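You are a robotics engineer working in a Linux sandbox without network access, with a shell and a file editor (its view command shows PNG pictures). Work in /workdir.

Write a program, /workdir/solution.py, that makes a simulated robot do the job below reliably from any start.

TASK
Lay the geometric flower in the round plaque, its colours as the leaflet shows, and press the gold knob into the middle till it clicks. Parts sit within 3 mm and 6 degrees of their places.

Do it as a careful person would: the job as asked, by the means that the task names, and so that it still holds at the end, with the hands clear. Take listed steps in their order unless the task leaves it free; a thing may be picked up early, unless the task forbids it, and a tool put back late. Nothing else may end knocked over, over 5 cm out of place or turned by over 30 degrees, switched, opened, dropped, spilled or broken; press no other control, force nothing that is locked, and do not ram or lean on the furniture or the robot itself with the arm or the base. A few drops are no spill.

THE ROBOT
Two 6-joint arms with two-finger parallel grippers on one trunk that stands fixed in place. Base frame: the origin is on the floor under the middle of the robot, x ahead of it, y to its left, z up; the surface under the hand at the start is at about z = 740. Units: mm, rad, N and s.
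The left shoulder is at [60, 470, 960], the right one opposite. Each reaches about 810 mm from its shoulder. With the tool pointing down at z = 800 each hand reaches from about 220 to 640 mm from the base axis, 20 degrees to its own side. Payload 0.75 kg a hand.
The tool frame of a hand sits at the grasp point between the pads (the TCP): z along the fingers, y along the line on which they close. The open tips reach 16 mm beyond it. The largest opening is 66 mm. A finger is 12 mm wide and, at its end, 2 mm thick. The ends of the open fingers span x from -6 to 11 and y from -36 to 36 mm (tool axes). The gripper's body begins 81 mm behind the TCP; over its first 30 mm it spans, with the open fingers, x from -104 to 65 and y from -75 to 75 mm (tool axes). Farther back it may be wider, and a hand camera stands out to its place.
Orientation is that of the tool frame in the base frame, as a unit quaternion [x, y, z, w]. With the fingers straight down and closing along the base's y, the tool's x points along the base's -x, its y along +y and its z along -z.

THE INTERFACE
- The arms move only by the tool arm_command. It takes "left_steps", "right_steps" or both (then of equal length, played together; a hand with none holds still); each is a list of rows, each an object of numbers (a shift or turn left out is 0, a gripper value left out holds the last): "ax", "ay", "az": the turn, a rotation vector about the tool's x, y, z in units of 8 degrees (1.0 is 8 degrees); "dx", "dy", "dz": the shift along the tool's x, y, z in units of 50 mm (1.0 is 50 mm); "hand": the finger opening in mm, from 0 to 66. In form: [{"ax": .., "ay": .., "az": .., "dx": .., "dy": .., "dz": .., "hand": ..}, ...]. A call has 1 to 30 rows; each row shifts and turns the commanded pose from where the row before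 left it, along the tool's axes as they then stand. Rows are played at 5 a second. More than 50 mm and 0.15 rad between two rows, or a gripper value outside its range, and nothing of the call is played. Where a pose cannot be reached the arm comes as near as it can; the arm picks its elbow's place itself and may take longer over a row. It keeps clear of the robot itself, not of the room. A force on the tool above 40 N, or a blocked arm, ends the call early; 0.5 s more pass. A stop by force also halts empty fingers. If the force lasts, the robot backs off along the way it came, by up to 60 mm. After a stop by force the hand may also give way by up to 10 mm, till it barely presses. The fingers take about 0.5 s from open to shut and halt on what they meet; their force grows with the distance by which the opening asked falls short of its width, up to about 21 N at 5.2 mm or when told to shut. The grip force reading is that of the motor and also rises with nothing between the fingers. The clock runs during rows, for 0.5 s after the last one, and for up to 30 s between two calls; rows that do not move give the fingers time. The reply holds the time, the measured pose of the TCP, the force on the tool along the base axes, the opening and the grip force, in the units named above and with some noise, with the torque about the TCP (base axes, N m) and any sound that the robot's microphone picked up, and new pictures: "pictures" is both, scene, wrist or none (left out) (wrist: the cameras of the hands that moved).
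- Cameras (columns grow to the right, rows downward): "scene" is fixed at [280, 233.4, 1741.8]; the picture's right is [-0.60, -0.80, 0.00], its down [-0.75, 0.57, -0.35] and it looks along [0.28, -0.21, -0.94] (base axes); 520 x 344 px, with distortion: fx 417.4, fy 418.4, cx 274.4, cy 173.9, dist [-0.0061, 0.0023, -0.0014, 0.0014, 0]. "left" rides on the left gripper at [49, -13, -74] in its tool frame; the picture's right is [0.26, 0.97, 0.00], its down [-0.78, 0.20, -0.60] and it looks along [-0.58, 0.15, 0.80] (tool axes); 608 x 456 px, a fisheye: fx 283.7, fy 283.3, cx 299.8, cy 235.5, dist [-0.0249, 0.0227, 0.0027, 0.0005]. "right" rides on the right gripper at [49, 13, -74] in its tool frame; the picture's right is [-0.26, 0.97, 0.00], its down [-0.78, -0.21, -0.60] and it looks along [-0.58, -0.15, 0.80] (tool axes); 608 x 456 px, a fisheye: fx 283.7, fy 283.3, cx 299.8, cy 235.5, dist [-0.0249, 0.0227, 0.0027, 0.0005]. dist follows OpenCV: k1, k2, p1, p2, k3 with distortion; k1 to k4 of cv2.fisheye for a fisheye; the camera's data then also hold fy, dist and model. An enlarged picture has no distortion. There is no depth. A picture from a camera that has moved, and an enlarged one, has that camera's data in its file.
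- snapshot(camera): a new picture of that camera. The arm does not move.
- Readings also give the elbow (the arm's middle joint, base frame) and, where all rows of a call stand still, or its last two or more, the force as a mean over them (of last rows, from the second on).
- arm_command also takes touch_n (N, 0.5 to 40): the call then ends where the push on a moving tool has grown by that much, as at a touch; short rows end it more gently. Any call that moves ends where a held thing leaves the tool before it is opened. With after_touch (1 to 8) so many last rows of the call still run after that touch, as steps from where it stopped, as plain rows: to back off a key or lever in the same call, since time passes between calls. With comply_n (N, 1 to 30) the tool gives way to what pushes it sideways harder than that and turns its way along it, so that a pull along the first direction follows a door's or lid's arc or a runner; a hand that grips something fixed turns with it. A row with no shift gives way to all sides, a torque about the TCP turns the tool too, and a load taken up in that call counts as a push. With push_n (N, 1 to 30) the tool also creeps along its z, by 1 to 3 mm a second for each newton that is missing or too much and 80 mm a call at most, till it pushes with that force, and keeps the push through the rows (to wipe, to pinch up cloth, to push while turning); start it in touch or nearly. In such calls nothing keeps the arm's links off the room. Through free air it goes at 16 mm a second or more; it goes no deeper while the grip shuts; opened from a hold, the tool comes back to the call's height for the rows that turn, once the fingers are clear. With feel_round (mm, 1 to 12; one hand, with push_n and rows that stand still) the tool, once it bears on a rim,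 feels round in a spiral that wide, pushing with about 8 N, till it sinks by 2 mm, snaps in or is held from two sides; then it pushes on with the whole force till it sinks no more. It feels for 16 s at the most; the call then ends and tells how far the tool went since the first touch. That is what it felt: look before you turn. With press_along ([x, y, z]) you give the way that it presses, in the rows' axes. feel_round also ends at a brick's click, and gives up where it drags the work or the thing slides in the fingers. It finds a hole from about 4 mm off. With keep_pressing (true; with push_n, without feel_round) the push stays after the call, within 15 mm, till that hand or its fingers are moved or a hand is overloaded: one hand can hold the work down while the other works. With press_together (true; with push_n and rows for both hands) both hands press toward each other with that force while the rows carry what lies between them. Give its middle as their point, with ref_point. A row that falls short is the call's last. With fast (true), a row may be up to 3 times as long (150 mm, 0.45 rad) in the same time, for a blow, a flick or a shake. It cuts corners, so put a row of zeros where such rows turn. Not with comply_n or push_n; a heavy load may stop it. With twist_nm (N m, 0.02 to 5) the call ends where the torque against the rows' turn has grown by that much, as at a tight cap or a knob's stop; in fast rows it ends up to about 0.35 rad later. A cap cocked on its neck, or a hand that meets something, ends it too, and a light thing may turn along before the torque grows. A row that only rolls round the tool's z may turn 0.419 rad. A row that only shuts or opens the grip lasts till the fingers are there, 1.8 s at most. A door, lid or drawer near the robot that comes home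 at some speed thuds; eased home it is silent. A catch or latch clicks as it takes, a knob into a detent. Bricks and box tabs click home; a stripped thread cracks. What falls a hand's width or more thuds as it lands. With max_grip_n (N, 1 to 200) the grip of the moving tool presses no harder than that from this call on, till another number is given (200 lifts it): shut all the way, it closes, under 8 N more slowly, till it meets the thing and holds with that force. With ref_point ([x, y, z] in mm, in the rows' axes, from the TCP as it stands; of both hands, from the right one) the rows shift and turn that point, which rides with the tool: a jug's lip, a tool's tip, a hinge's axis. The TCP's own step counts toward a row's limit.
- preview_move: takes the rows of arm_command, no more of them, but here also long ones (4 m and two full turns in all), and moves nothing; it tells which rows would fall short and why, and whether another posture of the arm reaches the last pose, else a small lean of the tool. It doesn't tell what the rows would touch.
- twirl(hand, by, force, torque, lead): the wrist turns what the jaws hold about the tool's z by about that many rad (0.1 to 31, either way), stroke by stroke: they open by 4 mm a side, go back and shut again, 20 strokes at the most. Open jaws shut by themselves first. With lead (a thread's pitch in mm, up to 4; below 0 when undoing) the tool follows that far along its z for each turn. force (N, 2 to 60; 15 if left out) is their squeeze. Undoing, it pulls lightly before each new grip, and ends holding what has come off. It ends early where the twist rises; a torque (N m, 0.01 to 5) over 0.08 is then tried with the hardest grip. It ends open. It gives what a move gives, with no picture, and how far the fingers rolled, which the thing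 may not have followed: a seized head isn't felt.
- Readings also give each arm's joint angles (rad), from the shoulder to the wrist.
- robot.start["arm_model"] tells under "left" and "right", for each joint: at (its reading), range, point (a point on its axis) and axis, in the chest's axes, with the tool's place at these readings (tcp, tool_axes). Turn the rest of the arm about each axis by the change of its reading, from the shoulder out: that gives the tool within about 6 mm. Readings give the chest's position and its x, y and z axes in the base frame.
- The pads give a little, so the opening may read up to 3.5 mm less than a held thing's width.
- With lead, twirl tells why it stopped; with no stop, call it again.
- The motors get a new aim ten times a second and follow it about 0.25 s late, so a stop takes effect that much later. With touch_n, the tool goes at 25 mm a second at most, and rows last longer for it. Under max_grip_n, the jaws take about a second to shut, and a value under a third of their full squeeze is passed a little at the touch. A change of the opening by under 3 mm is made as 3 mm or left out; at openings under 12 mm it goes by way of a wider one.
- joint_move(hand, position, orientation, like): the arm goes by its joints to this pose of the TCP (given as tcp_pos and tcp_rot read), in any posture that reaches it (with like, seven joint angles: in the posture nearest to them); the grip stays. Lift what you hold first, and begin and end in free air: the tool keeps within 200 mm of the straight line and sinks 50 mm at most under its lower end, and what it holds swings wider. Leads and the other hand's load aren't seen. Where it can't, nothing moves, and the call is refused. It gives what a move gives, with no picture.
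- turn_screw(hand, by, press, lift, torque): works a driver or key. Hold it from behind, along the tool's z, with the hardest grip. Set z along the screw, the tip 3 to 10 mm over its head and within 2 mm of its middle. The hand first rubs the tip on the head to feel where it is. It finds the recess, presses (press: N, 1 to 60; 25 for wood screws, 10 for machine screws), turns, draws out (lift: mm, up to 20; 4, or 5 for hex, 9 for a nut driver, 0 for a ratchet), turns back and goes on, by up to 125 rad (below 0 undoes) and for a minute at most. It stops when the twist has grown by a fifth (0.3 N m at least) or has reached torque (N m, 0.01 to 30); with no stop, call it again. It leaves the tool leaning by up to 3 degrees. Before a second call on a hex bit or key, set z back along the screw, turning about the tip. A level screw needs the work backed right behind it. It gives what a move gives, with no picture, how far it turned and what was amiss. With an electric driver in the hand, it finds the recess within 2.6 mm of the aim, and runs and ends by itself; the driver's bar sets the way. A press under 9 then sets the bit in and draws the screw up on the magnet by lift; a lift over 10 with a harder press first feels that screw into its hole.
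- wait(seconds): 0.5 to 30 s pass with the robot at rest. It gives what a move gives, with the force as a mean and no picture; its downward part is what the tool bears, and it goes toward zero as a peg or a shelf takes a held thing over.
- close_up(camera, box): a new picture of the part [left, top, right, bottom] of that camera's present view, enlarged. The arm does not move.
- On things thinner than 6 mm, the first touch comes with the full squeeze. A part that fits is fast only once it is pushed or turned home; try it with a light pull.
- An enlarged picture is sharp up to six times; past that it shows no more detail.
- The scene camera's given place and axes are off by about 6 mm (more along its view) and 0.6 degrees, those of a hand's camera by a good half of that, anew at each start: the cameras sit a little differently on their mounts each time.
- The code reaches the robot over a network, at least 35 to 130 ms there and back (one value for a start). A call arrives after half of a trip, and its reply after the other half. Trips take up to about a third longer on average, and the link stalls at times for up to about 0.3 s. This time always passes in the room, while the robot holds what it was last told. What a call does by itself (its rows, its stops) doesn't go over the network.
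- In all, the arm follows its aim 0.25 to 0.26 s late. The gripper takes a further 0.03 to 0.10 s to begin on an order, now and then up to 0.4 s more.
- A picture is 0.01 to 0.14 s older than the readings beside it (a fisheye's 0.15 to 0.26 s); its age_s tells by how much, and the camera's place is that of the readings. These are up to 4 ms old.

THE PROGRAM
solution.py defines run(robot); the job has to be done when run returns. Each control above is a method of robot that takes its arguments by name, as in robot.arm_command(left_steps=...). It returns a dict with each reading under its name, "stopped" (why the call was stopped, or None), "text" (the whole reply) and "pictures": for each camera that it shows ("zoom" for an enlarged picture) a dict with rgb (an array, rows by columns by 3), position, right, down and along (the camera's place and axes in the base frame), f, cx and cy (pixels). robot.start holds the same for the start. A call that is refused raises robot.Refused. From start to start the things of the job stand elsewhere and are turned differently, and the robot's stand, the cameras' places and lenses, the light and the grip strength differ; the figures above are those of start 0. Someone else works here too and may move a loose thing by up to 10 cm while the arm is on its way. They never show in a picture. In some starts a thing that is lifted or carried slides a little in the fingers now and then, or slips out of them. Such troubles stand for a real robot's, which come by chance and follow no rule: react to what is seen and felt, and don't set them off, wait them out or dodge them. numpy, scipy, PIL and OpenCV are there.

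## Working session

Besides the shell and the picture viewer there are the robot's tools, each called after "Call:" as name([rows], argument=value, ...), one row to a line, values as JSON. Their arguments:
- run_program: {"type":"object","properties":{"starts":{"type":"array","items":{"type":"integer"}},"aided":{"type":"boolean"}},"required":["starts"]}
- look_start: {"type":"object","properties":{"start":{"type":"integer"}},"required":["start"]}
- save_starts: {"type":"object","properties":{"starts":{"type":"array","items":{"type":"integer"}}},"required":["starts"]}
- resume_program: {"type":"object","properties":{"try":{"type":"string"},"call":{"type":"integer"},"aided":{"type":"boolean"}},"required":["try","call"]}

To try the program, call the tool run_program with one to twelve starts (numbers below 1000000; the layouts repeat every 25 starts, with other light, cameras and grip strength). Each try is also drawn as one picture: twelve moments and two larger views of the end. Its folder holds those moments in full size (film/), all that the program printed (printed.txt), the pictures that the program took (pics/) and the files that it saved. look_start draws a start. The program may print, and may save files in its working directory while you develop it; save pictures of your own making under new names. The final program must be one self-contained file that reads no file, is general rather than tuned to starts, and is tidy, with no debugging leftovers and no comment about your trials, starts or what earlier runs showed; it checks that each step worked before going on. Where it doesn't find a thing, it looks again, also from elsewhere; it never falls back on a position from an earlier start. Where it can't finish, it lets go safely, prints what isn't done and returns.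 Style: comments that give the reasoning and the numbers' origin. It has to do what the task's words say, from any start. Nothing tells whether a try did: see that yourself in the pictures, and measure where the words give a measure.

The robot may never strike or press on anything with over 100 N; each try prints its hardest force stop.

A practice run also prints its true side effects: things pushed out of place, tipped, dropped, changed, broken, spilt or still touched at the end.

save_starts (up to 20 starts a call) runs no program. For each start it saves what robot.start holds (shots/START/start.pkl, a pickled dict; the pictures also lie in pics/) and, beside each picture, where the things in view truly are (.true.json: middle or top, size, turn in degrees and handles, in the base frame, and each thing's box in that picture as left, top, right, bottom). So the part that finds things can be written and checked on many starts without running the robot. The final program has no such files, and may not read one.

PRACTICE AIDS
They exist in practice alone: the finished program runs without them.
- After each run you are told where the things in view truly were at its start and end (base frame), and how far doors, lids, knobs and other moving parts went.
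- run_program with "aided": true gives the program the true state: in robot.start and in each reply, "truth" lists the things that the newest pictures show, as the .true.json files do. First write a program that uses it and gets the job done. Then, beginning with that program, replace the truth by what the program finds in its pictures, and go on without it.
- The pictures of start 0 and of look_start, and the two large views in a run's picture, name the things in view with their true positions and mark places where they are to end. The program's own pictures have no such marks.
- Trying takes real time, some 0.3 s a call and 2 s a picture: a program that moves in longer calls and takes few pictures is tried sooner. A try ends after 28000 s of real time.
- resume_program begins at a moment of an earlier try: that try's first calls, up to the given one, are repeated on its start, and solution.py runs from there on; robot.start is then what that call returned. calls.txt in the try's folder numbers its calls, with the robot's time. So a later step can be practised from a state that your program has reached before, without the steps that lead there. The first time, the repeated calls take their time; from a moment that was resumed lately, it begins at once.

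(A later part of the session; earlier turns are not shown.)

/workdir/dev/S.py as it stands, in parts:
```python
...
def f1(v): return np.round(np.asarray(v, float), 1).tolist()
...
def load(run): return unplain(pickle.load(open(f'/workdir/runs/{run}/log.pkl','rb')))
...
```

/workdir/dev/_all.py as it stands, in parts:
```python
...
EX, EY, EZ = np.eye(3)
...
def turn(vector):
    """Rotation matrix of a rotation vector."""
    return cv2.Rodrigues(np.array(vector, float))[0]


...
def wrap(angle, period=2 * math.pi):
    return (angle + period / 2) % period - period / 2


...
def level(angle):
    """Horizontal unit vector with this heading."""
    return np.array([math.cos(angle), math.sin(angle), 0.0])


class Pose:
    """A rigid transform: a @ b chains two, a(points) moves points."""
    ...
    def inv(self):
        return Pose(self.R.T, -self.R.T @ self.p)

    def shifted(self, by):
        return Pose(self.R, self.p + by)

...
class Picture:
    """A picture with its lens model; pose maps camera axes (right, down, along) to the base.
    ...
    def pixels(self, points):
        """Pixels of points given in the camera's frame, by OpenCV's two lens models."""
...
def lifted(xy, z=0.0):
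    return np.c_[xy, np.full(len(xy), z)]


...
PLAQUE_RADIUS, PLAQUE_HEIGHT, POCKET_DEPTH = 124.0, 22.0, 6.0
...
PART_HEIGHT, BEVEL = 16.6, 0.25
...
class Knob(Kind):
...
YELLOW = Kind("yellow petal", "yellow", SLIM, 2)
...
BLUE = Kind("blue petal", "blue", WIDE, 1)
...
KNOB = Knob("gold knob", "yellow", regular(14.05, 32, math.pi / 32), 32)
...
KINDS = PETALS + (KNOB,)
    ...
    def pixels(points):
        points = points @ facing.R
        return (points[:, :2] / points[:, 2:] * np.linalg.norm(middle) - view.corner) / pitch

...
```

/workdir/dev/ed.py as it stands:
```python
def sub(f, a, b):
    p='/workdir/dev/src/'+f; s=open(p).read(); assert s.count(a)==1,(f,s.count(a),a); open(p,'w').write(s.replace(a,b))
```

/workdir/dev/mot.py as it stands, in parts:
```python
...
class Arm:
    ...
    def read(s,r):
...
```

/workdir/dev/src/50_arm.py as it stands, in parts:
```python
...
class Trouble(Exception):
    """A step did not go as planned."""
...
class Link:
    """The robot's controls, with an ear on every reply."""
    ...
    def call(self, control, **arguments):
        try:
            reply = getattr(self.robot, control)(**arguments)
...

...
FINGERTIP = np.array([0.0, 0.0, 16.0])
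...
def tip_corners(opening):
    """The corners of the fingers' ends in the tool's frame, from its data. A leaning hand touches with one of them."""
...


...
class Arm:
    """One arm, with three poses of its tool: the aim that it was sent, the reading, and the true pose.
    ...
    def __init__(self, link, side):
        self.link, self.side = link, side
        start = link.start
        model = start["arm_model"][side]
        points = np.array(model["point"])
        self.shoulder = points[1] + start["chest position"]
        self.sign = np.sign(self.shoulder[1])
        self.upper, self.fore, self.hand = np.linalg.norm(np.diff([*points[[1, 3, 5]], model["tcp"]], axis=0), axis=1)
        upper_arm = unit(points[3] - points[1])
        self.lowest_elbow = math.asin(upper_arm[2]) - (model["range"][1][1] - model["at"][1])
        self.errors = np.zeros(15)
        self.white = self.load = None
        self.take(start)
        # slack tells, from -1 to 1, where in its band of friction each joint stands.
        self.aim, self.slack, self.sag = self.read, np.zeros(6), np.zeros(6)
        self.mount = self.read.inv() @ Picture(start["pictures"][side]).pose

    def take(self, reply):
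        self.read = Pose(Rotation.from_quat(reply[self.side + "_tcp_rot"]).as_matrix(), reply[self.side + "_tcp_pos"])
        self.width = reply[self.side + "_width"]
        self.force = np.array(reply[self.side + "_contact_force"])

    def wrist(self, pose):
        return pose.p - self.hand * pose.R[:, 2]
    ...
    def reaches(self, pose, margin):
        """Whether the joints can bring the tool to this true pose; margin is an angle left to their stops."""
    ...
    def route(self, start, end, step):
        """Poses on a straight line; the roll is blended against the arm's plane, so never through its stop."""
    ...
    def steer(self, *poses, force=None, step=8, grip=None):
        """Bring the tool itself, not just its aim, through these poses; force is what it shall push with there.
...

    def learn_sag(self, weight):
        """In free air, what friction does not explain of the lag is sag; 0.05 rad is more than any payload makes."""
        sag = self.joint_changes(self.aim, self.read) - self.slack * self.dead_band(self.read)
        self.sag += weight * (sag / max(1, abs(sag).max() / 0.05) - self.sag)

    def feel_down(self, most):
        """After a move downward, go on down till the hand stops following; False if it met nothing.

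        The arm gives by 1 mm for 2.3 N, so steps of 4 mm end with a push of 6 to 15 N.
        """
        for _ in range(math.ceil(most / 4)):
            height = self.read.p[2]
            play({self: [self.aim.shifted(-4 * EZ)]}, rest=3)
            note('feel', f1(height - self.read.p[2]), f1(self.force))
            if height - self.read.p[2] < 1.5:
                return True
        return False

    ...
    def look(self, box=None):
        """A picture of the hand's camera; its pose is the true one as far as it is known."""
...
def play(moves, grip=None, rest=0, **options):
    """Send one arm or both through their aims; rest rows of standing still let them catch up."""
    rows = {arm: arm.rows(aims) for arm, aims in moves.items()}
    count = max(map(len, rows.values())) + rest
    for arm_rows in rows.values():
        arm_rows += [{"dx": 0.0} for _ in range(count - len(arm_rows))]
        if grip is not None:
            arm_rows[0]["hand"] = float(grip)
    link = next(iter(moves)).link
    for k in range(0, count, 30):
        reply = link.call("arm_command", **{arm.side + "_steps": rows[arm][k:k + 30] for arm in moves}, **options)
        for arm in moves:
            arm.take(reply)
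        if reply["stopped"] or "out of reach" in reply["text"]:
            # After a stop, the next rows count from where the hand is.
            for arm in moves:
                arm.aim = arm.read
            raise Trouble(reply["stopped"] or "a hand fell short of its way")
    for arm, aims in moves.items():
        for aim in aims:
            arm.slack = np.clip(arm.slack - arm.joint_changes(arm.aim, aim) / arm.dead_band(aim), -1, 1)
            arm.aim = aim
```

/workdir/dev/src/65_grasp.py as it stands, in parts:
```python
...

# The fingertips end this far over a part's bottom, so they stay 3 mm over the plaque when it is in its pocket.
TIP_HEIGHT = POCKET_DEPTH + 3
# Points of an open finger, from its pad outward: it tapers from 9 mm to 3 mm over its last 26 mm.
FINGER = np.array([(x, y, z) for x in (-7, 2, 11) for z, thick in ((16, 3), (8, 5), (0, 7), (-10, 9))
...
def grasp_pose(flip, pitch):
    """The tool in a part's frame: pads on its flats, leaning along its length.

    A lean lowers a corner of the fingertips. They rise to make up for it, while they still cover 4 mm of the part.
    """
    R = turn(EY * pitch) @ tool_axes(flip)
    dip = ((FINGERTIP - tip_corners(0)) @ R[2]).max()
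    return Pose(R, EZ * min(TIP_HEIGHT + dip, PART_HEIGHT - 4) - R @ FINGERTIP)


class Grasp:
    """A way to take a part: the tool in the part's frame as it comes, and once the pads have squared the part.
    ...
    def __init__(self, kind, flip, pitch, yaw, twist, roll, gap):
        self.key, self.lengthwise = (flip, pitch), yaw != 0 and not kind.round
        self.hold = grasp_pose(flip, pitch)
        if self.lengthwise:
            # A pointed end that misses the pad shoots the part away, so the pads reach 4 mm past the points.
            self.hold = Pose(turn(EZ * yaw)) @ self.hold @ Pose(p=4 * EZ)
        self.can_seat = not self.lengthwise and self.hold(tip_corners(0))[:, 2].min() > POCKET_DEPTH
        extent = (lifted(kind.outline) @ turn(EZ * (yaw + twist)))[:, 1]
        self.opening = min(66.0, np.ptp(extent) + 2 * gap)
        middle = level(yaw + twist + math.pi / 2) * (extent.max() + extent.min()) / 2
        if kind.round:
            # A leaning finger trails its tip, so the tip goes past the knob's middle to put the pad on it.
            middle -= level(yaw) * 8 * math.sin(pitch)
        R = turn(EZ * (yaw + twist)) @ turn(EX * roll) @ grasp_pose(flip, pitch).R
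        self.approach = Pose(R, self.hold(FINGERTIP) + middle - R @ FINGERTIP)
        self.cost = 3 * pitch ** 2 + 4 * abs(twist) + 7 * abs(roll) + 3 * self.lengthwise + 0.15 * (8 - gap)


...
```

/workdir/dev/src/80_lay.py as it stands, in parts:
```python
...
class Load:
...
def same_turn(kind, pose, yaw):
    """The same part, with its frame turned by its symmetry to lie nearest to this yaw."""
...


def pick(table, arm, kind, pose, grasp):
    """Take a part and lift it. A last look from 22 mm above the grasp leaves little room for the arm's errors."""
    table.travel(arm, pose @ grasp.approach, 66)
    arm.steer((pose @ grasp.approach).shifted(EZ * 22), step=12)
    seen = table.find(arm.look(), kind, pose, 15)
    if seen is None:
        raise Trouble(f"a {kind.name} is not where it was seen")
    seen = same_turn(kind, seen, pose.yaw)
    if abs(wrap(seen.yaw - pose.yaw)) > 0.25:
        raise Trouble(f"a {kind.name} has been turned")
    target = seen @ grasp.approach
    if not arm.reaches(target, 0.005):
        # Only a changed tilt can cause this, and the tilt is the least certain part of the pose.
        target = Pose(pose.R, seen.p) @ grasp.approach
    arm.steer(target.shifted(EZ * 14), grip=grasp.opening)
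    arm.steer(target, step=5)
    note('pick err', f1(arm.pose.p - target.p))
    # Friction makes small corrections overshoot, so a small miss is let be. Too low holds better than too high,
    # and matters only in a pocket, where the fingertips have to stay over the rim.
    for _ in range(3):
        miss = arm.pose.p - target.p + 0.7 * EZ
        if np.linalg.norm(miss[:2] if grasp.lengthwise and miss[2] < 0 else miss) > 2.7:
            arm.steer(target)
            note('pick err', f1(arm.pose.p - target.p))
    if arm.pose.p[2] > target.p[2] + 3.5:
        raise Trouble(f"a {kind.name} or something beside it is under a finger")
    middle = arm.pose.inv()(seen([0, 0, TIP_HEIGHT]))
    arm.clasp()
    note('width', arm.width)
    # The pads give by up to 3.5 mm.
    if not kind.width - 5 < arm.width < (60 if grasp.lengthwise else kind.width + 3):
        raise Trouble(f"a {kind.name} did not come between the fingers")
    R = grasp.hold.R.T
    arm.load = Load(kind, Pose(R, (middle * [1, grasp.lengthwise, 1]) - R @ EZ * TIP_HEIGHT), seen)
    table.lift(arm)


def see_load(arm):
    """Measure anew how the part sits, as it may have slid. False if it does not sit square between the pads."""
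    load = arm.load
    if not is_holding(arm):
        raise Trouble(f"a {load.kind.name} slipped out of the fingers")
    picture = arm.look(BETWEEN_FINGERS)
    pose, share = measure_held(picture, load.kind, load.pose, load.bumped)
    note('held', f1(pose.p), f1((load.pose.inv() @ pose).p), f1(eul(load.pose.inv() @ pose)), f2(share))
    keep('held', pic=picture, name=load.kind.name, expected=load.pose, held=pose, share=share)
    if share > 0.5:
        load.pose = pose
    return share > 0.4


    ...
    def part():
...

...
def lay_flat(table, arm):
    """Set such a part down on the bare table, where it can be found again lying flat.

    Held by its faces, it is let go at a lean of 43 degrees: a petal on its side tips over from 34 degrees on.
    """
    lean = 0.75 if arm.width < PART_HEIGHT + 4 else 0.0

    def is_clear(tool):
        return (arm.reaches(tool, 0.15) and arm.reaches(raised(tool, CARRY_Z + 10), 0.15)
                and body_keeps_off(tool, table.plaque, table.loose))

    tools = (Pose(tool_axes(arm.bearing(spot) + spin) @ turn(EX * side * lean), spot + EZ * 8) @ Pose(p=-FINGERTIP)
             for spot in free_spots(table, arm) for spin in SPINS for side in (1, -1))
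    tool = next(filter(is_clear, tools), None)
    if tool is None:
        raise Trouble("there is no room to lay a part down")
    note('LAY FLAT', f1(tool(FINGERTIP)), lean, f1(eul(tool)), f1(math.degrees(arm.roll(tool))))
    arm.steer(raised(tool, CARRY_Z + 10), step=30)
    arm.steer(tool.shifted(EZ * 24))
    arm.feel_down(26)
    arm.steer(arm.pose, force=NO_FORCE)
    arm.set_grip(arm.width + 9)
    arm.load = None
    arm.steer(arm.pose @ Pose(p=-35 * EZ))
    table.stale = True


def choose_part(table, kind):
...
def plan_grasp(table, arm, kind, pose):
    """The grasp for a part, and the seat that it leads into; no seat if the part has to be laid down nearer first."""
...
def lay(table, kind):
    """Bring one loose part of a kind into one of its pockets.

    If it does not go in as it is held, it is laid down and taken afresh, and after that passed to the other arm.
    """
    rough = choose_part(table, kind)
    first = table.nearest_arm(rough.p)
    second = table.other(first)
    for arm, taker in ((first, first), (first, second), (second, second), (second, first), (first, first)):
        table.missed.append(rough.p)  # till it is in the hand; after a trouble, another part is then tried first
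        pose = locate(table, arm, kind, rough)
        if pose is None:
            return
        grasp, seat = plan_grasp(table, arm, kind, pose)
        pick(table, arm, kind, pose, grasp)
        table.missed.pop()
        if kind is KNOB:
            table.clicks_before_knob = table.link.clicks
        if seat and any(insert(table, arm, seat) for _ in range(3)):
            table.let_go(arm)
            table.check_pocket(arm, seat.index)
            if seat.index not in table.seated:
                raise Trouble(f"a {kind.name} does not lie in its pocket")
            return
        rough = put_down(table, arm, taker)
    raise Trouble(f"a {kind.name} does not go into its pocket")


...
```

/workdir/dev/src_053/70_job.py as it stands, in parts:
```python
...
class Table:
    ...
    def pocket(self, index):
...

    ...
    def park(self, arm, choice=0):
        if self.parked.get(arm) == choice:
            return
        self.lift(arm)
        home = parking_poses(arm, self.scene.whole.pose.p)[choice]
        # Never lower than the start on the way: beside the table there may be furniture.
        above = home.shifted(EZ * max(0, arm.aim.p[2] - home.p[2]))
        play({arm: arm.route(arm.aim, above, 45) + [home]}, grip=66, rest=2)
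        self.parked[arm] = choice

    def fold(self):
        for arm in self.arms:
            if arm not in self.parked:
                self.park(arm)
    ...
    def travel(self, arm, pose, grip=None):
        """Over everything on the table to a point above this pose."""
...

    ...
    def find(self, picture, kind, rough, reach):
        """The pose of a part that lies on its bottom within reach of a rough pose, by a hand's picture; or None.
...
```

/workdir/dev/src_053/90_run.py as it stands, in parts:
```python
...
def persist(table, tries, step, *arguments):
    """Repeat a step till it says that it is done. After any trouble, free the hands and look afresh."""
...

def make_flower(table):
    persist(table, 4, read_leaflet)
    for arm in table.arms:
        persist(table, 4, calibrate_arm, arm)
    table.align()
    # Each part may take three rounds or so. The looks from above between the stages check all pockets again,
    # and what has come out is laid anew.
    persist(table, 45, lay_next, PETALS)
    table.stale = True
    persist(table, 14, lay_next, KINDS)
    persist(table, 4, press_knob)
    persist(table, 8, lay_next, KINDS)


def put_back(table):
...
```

View /workdir/dev/m.png

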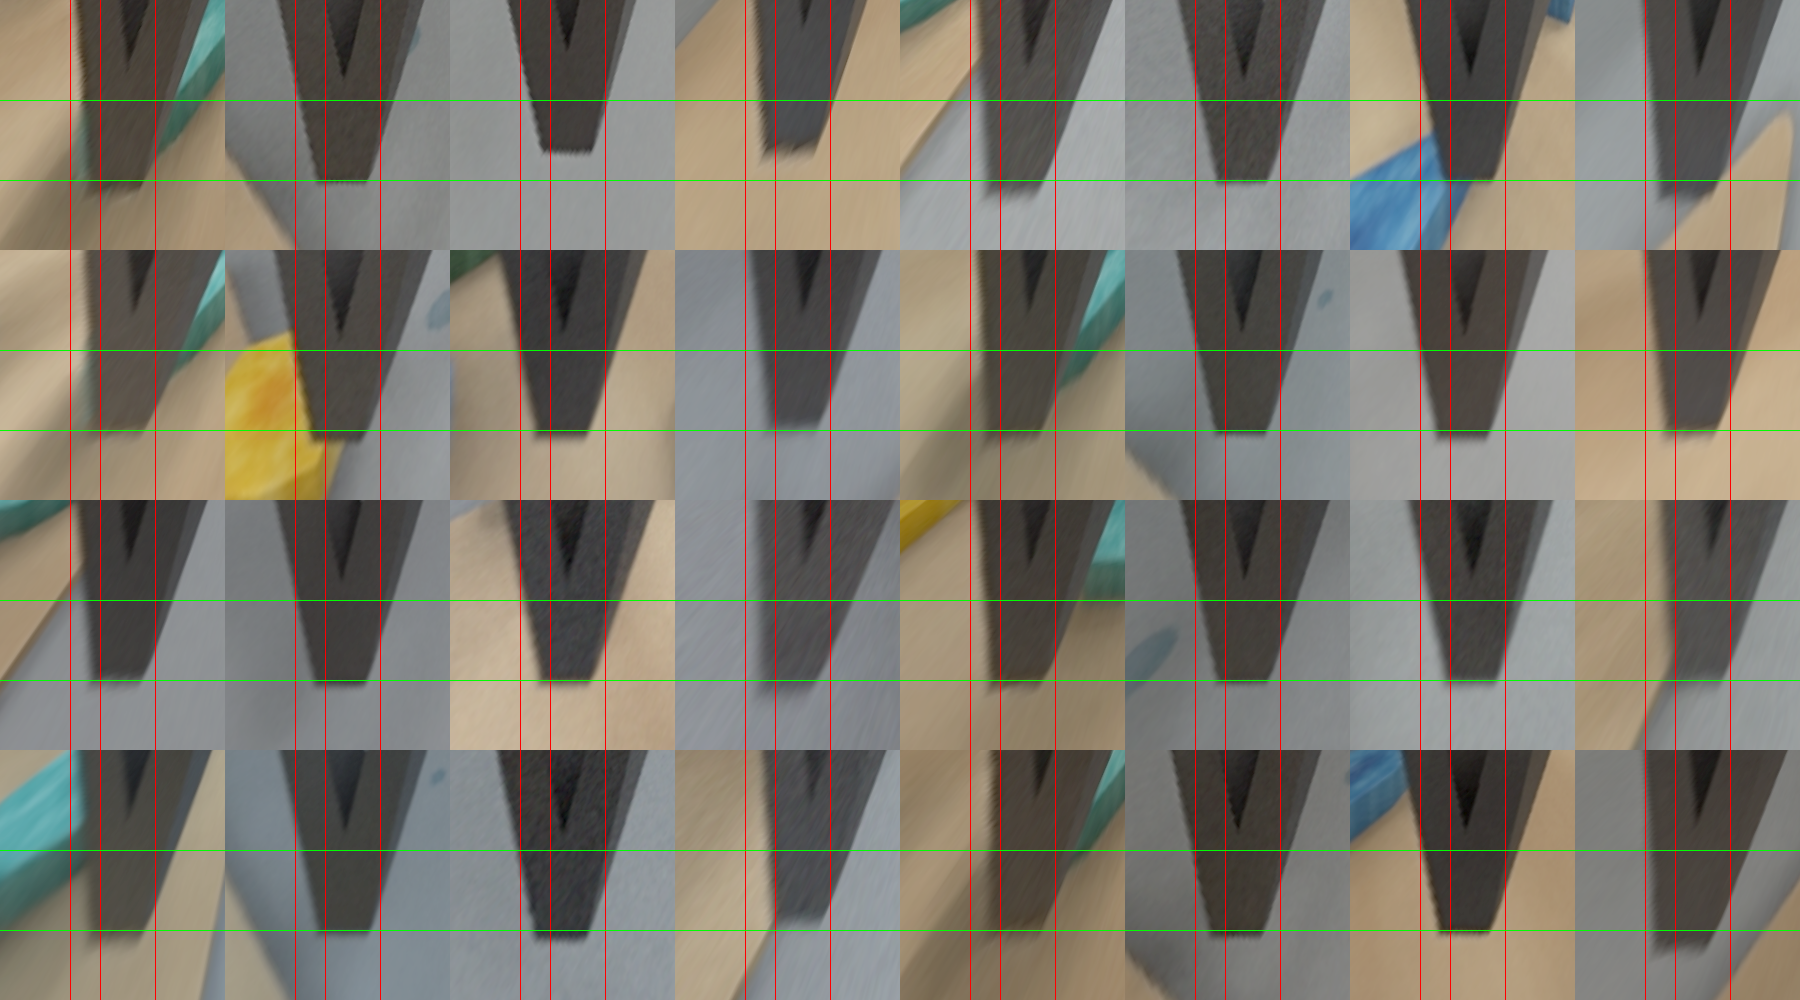

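```bash
cd /workdir/dev; grep -E "^[0-9]+ (feel|pressed)" ../runs/054_start115/notes.txt | head -14; python3 - <<'E'
import glob,re,ast
for d in sorted(glob.glob('/workdir/runs/04[458]_start*')+glob.glob('/workdir/runs/05[034]_start*')):
    L=open(d+'/notes.txt').read().split('\n'); out=[]; F=[]
    for l in L:
        if re.match(r'\d+ feel ',l): F.append((float(l.split()[2]),ast.literal_eval(re.search(r'\[.*?\]',l).group())[2]))
        if re.match(r'\d+ pressed ',l): out.append(F); F=[]
    for F in out:
        if F[-1][1]<6.5 or len(F)<2: print(d[14:],F)
E
```

```text
28 feel 7.3 [-2.6, 2.9, 1.4]
29 feel 1.9 [-0.7, -0.1, 2.2]
30 feel 2.7 [0.0, -0.2, 1.8]
31 feel 1.9 [-0.7, 0.8, 8.0]
32 feel 0.0 [-7.7, 7.6, 11.3]
32 pressed [0.4, 0.5, -2.4] [-0.4, -1.9, 11.9] [-7.7, 7.6, 11.3]
54 feel 1.3 [0.0, -0.6, 2.1]
54 pressed [1.3, 0.4, 4.7] [0.3, 3.1, 3.1] [0.0, -0.6, 2.1]
044_start106 [(5.5, 1.1), (4.9, 1.9), (0.0, 5.4)]
045_start48 [(6.2, 1.3), (1.4, 6.1)]
048_start71 [(7.1, 1.9), (0.2, 5.3)]
048_start73 [(5.4, 5.5), (0.1, 5.7)]
048_start77 [(6.8, 1.0), (0.7, 6.1)]
048_start78 [(4.9, 1.0), (4.1, 1.2), (0.3, 5.8)]
048_start79 [(2.6, 1.7), (4.7, 1.2), (0.2, 6.3)]
048_start80 [(4.4, 1.2), (1.0, 6.3)]
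050_start82 [(2.3, 1.5), (5.4, 1.4), (0.9, 6.0)]
050_start87 [(7.0, 3.6), (0.1, 4.7)]
050_start91 [(5.2, 1.1), (3.1, 4.2), (0.0, 6.1)]
053_start108 [(-0.3, 7.9)]
053_start96 [(4.7, 1.7), (3.0, 1.0), (4.2, 1.3), (1.0, 6.4)]
053_start98 [(1.2, 1.5)]
054_start115 [(1.3, 2.1)]
054_start122 [(5.0, 3.7), (0.0, 6.0)]
054_start127 [(0.0, 8.3)]
054_start135 [(5.0, 1.9), (0.4, 2.2)]
```

```bash
cd /workdir/dev; grep -E "^(4[6-9][0-9]|5[0-5][0-9]) " ../runs/054_start121/notes.txt | grep -v "fits\|plaque\|find\|^556" | cut -c1-150 | head -70; python3 - <<'E'
import glob,re,ast,numpy as np
R=[]
for d in sorted(glob.glob('/workdir/runs/054_start*')):
    if '133' in d: continue
    L=open(d+'/notes.txt').read().split('\n')
    idx=[i for i,l in enumerate(L) if re.match(r'\d+ PLAN ',l)]+[len(L)]
    V=lambda l:[ast.literal_eval(x) for x in re.findall(r'\[.*?\]',l)]
    for a,b in zip(idx,idx[1:]):
        S=L[a:b]; P=[l for l in S if re.match(r'\d+ pick err',l)]; H=[l for l in S if re.match(r'\d+ held ',l)]
        if P and H: R.append([abs(V(S[0])[0][1]),V(P[-1])[0][2],*V(H[0])[1],V(H[0])[2][1]*np.cos(V(S[0])[0][0]),'knob' in S[0]])
R=np.array(R,float); np.set_printoptions(precision=1,suppress=True)
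for lo,hi in ((-1,.05),(.05,.2),(.2,.4),(.4,1)):
    r=R[(R[:,0]>lo)&(R[:,0]<=hi)]; print(lo,hi,len(r),r[:,1:6].mean(0),r[:,1:6].std(0))
E
```

```text
462 seated yellow petal [-1.8, -1.2, 12.4] -0.7 0.93 aside 0.4
462 seated teal petal [-3.3, 0.6, 20.3] 0.2 1.0 aside 0.2
462 seated yellow petal [-0.3, 0.9, 6.1] -0.7 0.98 aside 0.3
462 seated teal petal [0.4, 1.3, 11.9] -0.4 0.92 aside 0.5
462 seated yellow petal [1.7, -1.0, 31.5] 0.5 0.93 aside 0.1
462 seated teal petal [-0.1, -1.2, 8.2] 0.1 0.99 aside 0.4
462 seated blue petal [-3.0, -0.4, 15.1] -0.0 0.98 aside 0.0
462 seated green petal [-0.9, 0.1, -1.1] 0.5 1.0 aside 1.1
462 seated blue petal [-0.6, 1.2, 5.4] 0.6 0.99 aside 0.6
462 seated green petal [0.2, 0.7, 21.1] -0.3 0.99 aside 0.1
462 seated blue petal [-0.7, -1.4, 16.4] -0.3 0.94 aside 0.4
462 seated green petal [-1.9, -1.4, 14.3] 0.1 0.99 aside 0.1
462 UNSURE set()
462 DRAW [364.6, -20.4, 762.0] 29.4 goal [363.1, -20.0, 762.0] 30.1
465 PLAN gold knob pocket 12 direct True lengthwise False [0.0, -0.56] cost 1.4 opening 44.1
471 pick err [-0.3, 0.7, -3.0]
473 width 26.3
476 held [9.3, 0.1, 20.5] [-2.1, 0.1, 0.9] [0.0, 0.8, -0.1] 0.69
477 hover [-7.1, 1.0, 31.5] [0.5, 9.3, -0.6]
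479 held [10.2, -0.4, 31.7] [5.3, -0.5, -9.8] [0.9, 22.2, -0.9] 0.79
480 hover [0.1, 0.5, -12.2] [0.8, 30.8, -1.1]
481 hover [-2.8, 0.7, 4.2] [0.1, 9.2, -0.1]
482 dip   [-1.1, 2.0, 1.8] [0.1, 8.7, -0.2] [0.8, 1.4, 7.3]
483 dip   [-2.6, 4.4, -6.2] [0.4, 8.9, 0.2] [-0.3, 0.4, 0.8]
484 ahead [0.8, 5.0, -6.5] [0.3, 9.1, 0.5] [-2.1, 3.4, 1.1]
487 held [9.6, 1.3, 32.6] [1.1, 1.7, -0.1] [1.5, 0.3, -1.0] 0.76
488 hover [-0.8, 2.0, 21.3] [1.4, 8.7, -0.8]
490 held [5.9, 4.4, 35.7] [4.6, 3.4, 1.1] [-1.9, -4.4, 1.6] 0.79
491 hover [1.8, 5.6, 0.7] [-1.2, 4.5, 1.5]
492 hover [-2.7, -1.0, 6.1] [-0.4, 8.1, 0.2]
493 dip   [-3.9, -0.1, -3.2] [0.3, 8.7, 0.1] [-1.6, 2.6, 2.7]
494 ahead [2.4, 3.6, -5.8] [0.2, 8.9, 0.6] [-1.1, 1.8, 1.4]
495 half  [3.0, 4.8, -6.8] [3.1, 4.6, -5.7] [0.4, 4.6, 0.7] [-1.4, 1.3, 5.4]
498 held [10.0, 2.9, 32.1] [-5.4, -1.6, -0.8] [2.2, 5.9, -1.8] 0.81
499 hover [-9.1, -0.1, 19.4] [2.4, 14.4, -1.3]
501 held [9.8, 2.3, 32.3] [0.3, -0.6, 0.1] [-0.7, -1.0, 0.6] 0.77
502 hover [-2.0, 0.5, 3.2] [-0.8, 7.9, 0.5]
503 dip   [-3.7, 0.2, -2.7] [0.0, 8.7, 0.0] [-0.6, 2.8, 1.5]
504 ahead [1.8, 5.3, -4.7] [0.1, 8.6, 0.6] [-1.3, 3.0, 1.3]
504 PUT DOWN [355.0, 245.0, 740.0] left for left
513 PLAN gold knob pocket 12 direct True lengthwise False [0.0, 0.0] cost 0.0 opening 44.0
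518 pick err [0.2, -0.3, 0.4]
520 width 26.5
523 held [-0.3, -0.2, 23.2] [0.5, -0.2, 2.2] [-0.2, 0.0, 0.0] 0.75
524 hover [4.1, 4.6, 24.1] [0.3, -8.0, 0.2]
525 hover [4.3, 3.3, 16.4] [0.2, -8.6, 0.3]
527 held [-0.7, -0.1, 23.4] [0.3, 0.1, -0.2] [0.9, -1.3, 0.5] 0.69
528 hover [2.1, 1.8, 2.1] [1.2, -9.5, 0.6]
529 hover [3.7, -0.8, 4.4] [-0.1, -8.6, -0.1]
530 dip   [3.0, 1.0, -1.6] [0.2, -8.8, 0.4] [0.5, 0.0, 1.8]
531 ahead [0.1, 0.5, -4.2] [-0.1, -8.8, 0.1] [7.0, -8.5, -3.2]
532 half  [0.1, -0.5, -5.4] [0.1, -0.4, -4.4] [-0.3, -4.4, 0.3] [-1.8, 5.0, 5.1]
533 level [1.1, -0.2, -5.1] [0.2, 0.5, 0.1] [-5.4, 9.9, 10.5]
538 askew False
538 seated gold knob [0.4, -1.1, 0.1] -0.0 0.92 aside 1.3
543 dome [-1.1, 0.3, 1.4] [-0.6, 0.5, 10.3]
544 press 8 [-1.3, 0.6, 1.5] [-2.6, 4.4, 10.2] 0
545 press 12 [-1.6, 0.6, 1.0] [3.2, -4.6, 15.5] 0
546 press 16 [-2.3, 1.1, 0.9] [-1.4, 3.1, 17.5] 0
547 TEXT ['heard: snap'] ['stopped', 'text', 'time_s', 'chest position', 'chest axes', 'heard', 'pictures']
547 press 20 [-1.5, 1.6, 0.2] [3.4, -3.8, 19.7] 1
559 askew False
559 seated yellow petal [2.4, 0.4, -0.2] 1.8 0.22 aside 2.5
-1 0.05 58 [ 0.   0.1  0.1  1.4 -0.2] [0.8 1.1 0.3 1.6 1.1]
0.05 0.2 32 [-0.3  0.   0.3  1.6  0.1] [1.  1.2 0.4 1.2 0.6]
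0.2 0.4 42 [-0.4 -0.2  0.1  1.9  0.1] [1.  1.2 0.4 1.4 1.2]
0.4 1 15 [-0.6 -0.7  0.   1.2  0.2] [1.1 1.6 0.5 1.9 0.6]
```

```bash
cd /workdir/dev; cp -r src src_054; python3 - <<'E'
from ed import sub
# false touches
sub('50_arm.py','''        The arm gives by 1 mm for 2.3 N, so steps of 4 mm end with a push of 6 to 15 N.
''','''        The arm gives by 1 mm for 2.3 N, so steps of 4 mm end with a push of 6 to 15 N.
        A hand that is held back with less than 4 N only sticks in its joints' friction.
''')
sub('50_arm.py','if height - self.read.p[2] < 1.5:','if height - self.read.p[2] < 1.5 and self.force[2] > 4:')
# aim after a call that ended early
sub('50_arm.py','''        self.mount = self.read''','''        self.adrift = False  # whether the aim is known only roughly
        self.mount = self.read''')
sub('50_arm.py','''        self.force = np.array(reply[self.side + "_contact_force"])
''','''        self.force = np.array(reply[self.side + "_contact_force"])
        self.angles = reply[self.side + "_joint angles"]
''')
sub('50_arm.py','''    def learn_sag(self, weight):''','''    def reset_aim(self):
        """Rows only add to the aim. A move by the joints, in free air, sets it to a known pose again."""
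        here = self.read
        self.take(self.link.call("joint_move", hand=self.side, position=here.p.tolist(), like=list(self.angles),
                                 orientation=Rotation.from_matrix(here.R).as_quat().tolist()))
        self.aim, self.adrift = here, False

    def learn_sag(self, weight):''')
sub('50_arm.py','''    link = next(iter(moves)).link
''','''    link, lags = next(iter(moves)).link, {arm: arm.lag for arm in moves}
''')
sub('50_arm.py','''            # After a stop, the next rows count from where the hand is.
            for arm in moves:
                arm.aim = arm.read
''','''            # A stop sets the aim to where the hand is. A row that falls short leaves it about as far ahead as before.
            for arm in moves:
                arm.aim, arm.adrift = arm.read if reply["stopped"] else arm.read.shifted(-lags[arm]), True
''')
sub('70_job.py','''        self.parked[arm] = choice
''','''        self.parked[arm] = choice
        if arm.adrift:
            arm.reset_aim()
            play({arm: arm.route(arm.aim, home, 45)}, rest=2)
''')
# grasps
sub('65_grasp.py','''so they stay 3 mm over the plaque when it is in its pocket.
TIP_HEIGHT = POCKET_DEPTH + 3
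''','''so they stay 3.5 mm over the plaque when it is in its pocket.
TIP_HEIGHT = POCKET_DEPTH + 3.5
PAD = tip_corners(0).mean(0) - 5 * EZ  # the middle of what a pad then covers of the part, in the tool's frame
''')
sub('65_grasp.py','''    """The tool in a part's frame: pads on its flats, leaning along its length.

    A lean lowers a corner of the fingertips. They rise to make up for it, while they still cover 4 mm of the part.
    """''','''    """The tool in a part's frame: pads in the middle of its flats, leaning along its length.

    A lean lowers a corner of the fingertips. They rise to make up for it, up to 3.5 mm under the part's top.
    """''')
sub('65_grasp.py','''    return Pose(R, EZ * min(TIP_HEIGHT + dip, PART_HEIGHT - 4) - R @ FINGERTIP)
''','''    return Pose(R, [-R[0] @ PAD, 0, min(TIP_HEIGHT + dip, PART_HEIGHT - 3.5) - R[2] @ FINGERTIP])


def fingers_height(hold):
    """How far the fingertips' lowest corner is over a held part's bottom, and so how deep the part can be set."""
    return hold(tip_corners(0))[:, 2].min()
''')
sub('65_grasp.py','''        self.hold = grasp_pose(flip, pitch)
        if self.lengthwise:
            # A pointed end that misses the pad shoots the part away, so the pads reach 4 mm past the points.
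            self.hold = Pose(turn(EZ * yaw)) @ self.hold @ Pose(p=4 * EZ)
        self.can_seat = not self.lengthwise and self.hold(tip_corners(0))[:, 2].min() > POCKET_DEPTH
''','''        square = grasp_pose(flip, pitch)
        # A pointed end that misses the pad shoots the part away, so the pads reach 4 mm past the points.
        turned = Pose(turn(EZ * yaw)) @ square @ Pose(p=4 * EZ * self.lengthwise)
        self.hold = square if kind.round else turned
        self.can_seat = not self.lengthwise and fingers_height(square) > POCKET_DEPTH + 1
''')
sub('65_grasp.py','''        if kind.round:
            # A leaning finger trails its tip, so the tip goes past the knob's middle to put the pad on it.
            middle -= level(yaw) * 8 * math.sin(pitch)
''','')
sub('65_grasp.py','''@ grasp_pose(flip, pitch).R
        self.approach = Pose(R, self.hold(FINGERTIP) + middle''','''@ square.R
        self.approach = Pose(R, turned(FINGERTIP) + middle''')
sub('80_lay.py','''False if it does not sit square between the pads."""''','''False if it sits askew or too deep between the pads."""''')
sub('80_lay.py','    return share > 0.4\n','    return share > 0.4 and fingers_height(load.pose.inv()) > POCKET_DEPTH / 2\n')
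# plan anew after the close look
sub('80_lay.py','''def pick(table, arm, kind, pose, grasp):
    """Take a part and lift it. A last look from 22 mm above the grasp leaves little room for the arm's errors."""
    table.travel(arm, pose @ grasp.approach, 66)
    arm.steer((pose @ grasp.approach).shifted(EZ * 22), step=12)
    seen = table.find(arm.look(), kind, pose, 15)
    if seen is None:
        raise Trouble(f"a {kind.name} is not where it was seen")
    seen = same_turn(kind, seen, pose.yaw)
    if abs(wrap(seen.yaw - pose.yaw)) > 0.25:
        raise Trouble(f"a {kind.name} has been turned")
    target = seen @ grasp.approach
    if not arm.reaches(target, 0.005):
        # Only a changed tilt can cause this, and the tilt is the least certain part of the pose.
        target = Pose(pose.R, seen.p) @ grasp.approach
    arm.steer''','''def close_in(table, arm, kind, pose):
    """Plan a grasp and look again from 22 mm above it, which leaves little room for the arm's errors.

    Returns the part's pose, the grasp and its seat. If the part lies otherwise than it seemed, it plans once more.
    """
    for _ in range(2):
        grasp, seat = plan_grasp(table, arm, kind, pose)
        table.travel(arm, pose @ grasp.approach, 66)
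        arm.steer((pose @ grasp.approach).shifted(EZ * 22), step=12)
        seen = table.find(arm.look(), kind, pose, 15)
        if seen is None:
            raise Trouble(f"a {kind.name} is not where it was seen")
        seen = same_turn(kind, seen, pose.yaw)
        if abs(wrap(seen.yaw - pose.yaw)) < 0.25:
            # Only a changed tilt can put the grasp out of reach, and the tilt is the least certain part of the pose.
            return seen if arm.reaches(seen @ grasp.approach, 0.005) else Pose(pose.R, seen.p), grasp, seat
        pose = seen
    raise Trouble(f"a {kind.name} has been turned")


def pick(table, arm, kind, pose, grasp):
    """From just above a part, take it and lift it."""
    target = pose @ grasp.approach
    arm.steer''')
sub('80_lay.py','middle = arm.pose.inv()(seen([0, 0, TIP_HEIGHT]))','middle = arm.pose.inv()(pose([0, 0, TIP_HEIGHT]))')
sub('80_lay.py','R @ EZ * TIP_HEIGHT), seen)','R @ EZ * TIP_HEIGHT), pose)')
sub('80_lay.py','''        grasp, seat = plan_grasp(table, arm, kind, pose)
        pick(table''','''        pose, grasp, seat = close_in(table, arm, kind, pose)
        pick(table''')
sub('90_run.py','''    table.stale = True
    persist(table, 14, lay_next, KINDS)
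''','''    for _ in ("before the knob is laid", "before it is pressed"):
        table.stale = True
        persist(table, 14, lay_next, KINDS)
''')
E
python3 build.py clean; awk 'length>120' ../solution.py; python3 und.py; python3 - <<'E'
from S import *
import pickle
st=pickle.load(open(sorted(glob.glob('/workdir/shots/*/start.pkl'))[0],'rb'))
print([k for k in st if 'joint' in k], st['left_joint angles'])
class R_: start=st
link=Link(R_()); arm=Arm(link,'left'); pic=Picture(st['pictures']['left'])
for kind in (YELLOW,BLUE,KNOB):
  uv=[]
  for fl in (0,math.pi):
    for p in (-32,-20,0,20,32):
      g=Grasp(kind,fl,math.radians(p),0,0,0,8)
      if kind is BLUE: print(round(fl),p,f1(g.hold(FINGERTIP)),f1(fingers_height(g.hold)),g.can_seat)
      uv.append(pic.pixels((g.hold@arm.mount).inv()(np.vstack([kind.top,lifted(kind.outline)]))))
  uv=np.vstack(uv); print(kind.name,uv.min(0),uv.max(0))
E
```

```text
undefined set() | unknown attrs {'DOME', 'BALL', 'RING'} | unused ['run']
['left_joint angles', 'right_joint angles'] [0.915, 0.325, 0.0, 1.307, 0.003, 1.527, 0.909]
yellow petal [260.39 106.62] [345.73 274.93]
0 -32 [4.8, 0.0, 13.1] 7.3 True
0 -20 [4.1, 0.0, 13.1] 9.3 True
0 0 [2.5, 0.0, 9.5] 9.5 True
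0 20 [0.6, 0.0, 11.6] 9.5 True
0 32 [-0.5, 0.0, 12.7] 9.5 True
3 -32 [0.5, 0.0, 12.7] 9.5 True
3 -20 [-0.6, 0.0, 11.6] 9.5 True
3 0 [-2.5, 0.0, 9.5] 9.5 True
3 20 [-4.1, 0.0, 13.1] 9.3 True
3 32 [-4.8, 0.0, 13.1] 7.3 True
blue petal [246.37  86.12] [358.68 295.55]
gold knob [260.18 136.89] [344.47 238.21]
```

```bash
cd /workdir/dev; python3 - <<'E'
from ed import sub
sub('90_run.py','''    # Each part may take three rounds or so. The looks from above between the stages check all pockets again,
    # and what has come out is laid anew.
    persist(table, 45, lay_next, PETALS)
    for _ in ("before the knob is laid", "before it is pressed"):
        table.stale = True
        persist(table, 14, lay_next, KINDS)
    persist(table, 4, press_knob)
    persist(table, 8, lay_next, KINDS)
''','''    persist(table, 45, lay_next, PETALS)  # each part may take three rounds or so
    fill_in(table)  # the knob
    fill_in(table)  # a petal that the knob has pushed out on its way in
    persist(table, 4, press_knob)
    fill_in(table)
''')
sub('90_run.py','''def make_flower(table):''','''def fill_in(table):
    """Check all pockets from above, and lay what is missing or has come out."""
    table.stale = True
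    persist(table, 14, lay_next, KINDS)


def make_flower(table):''')
E
python3 build.py 99 dbg.py
```

```text
(no output)
```

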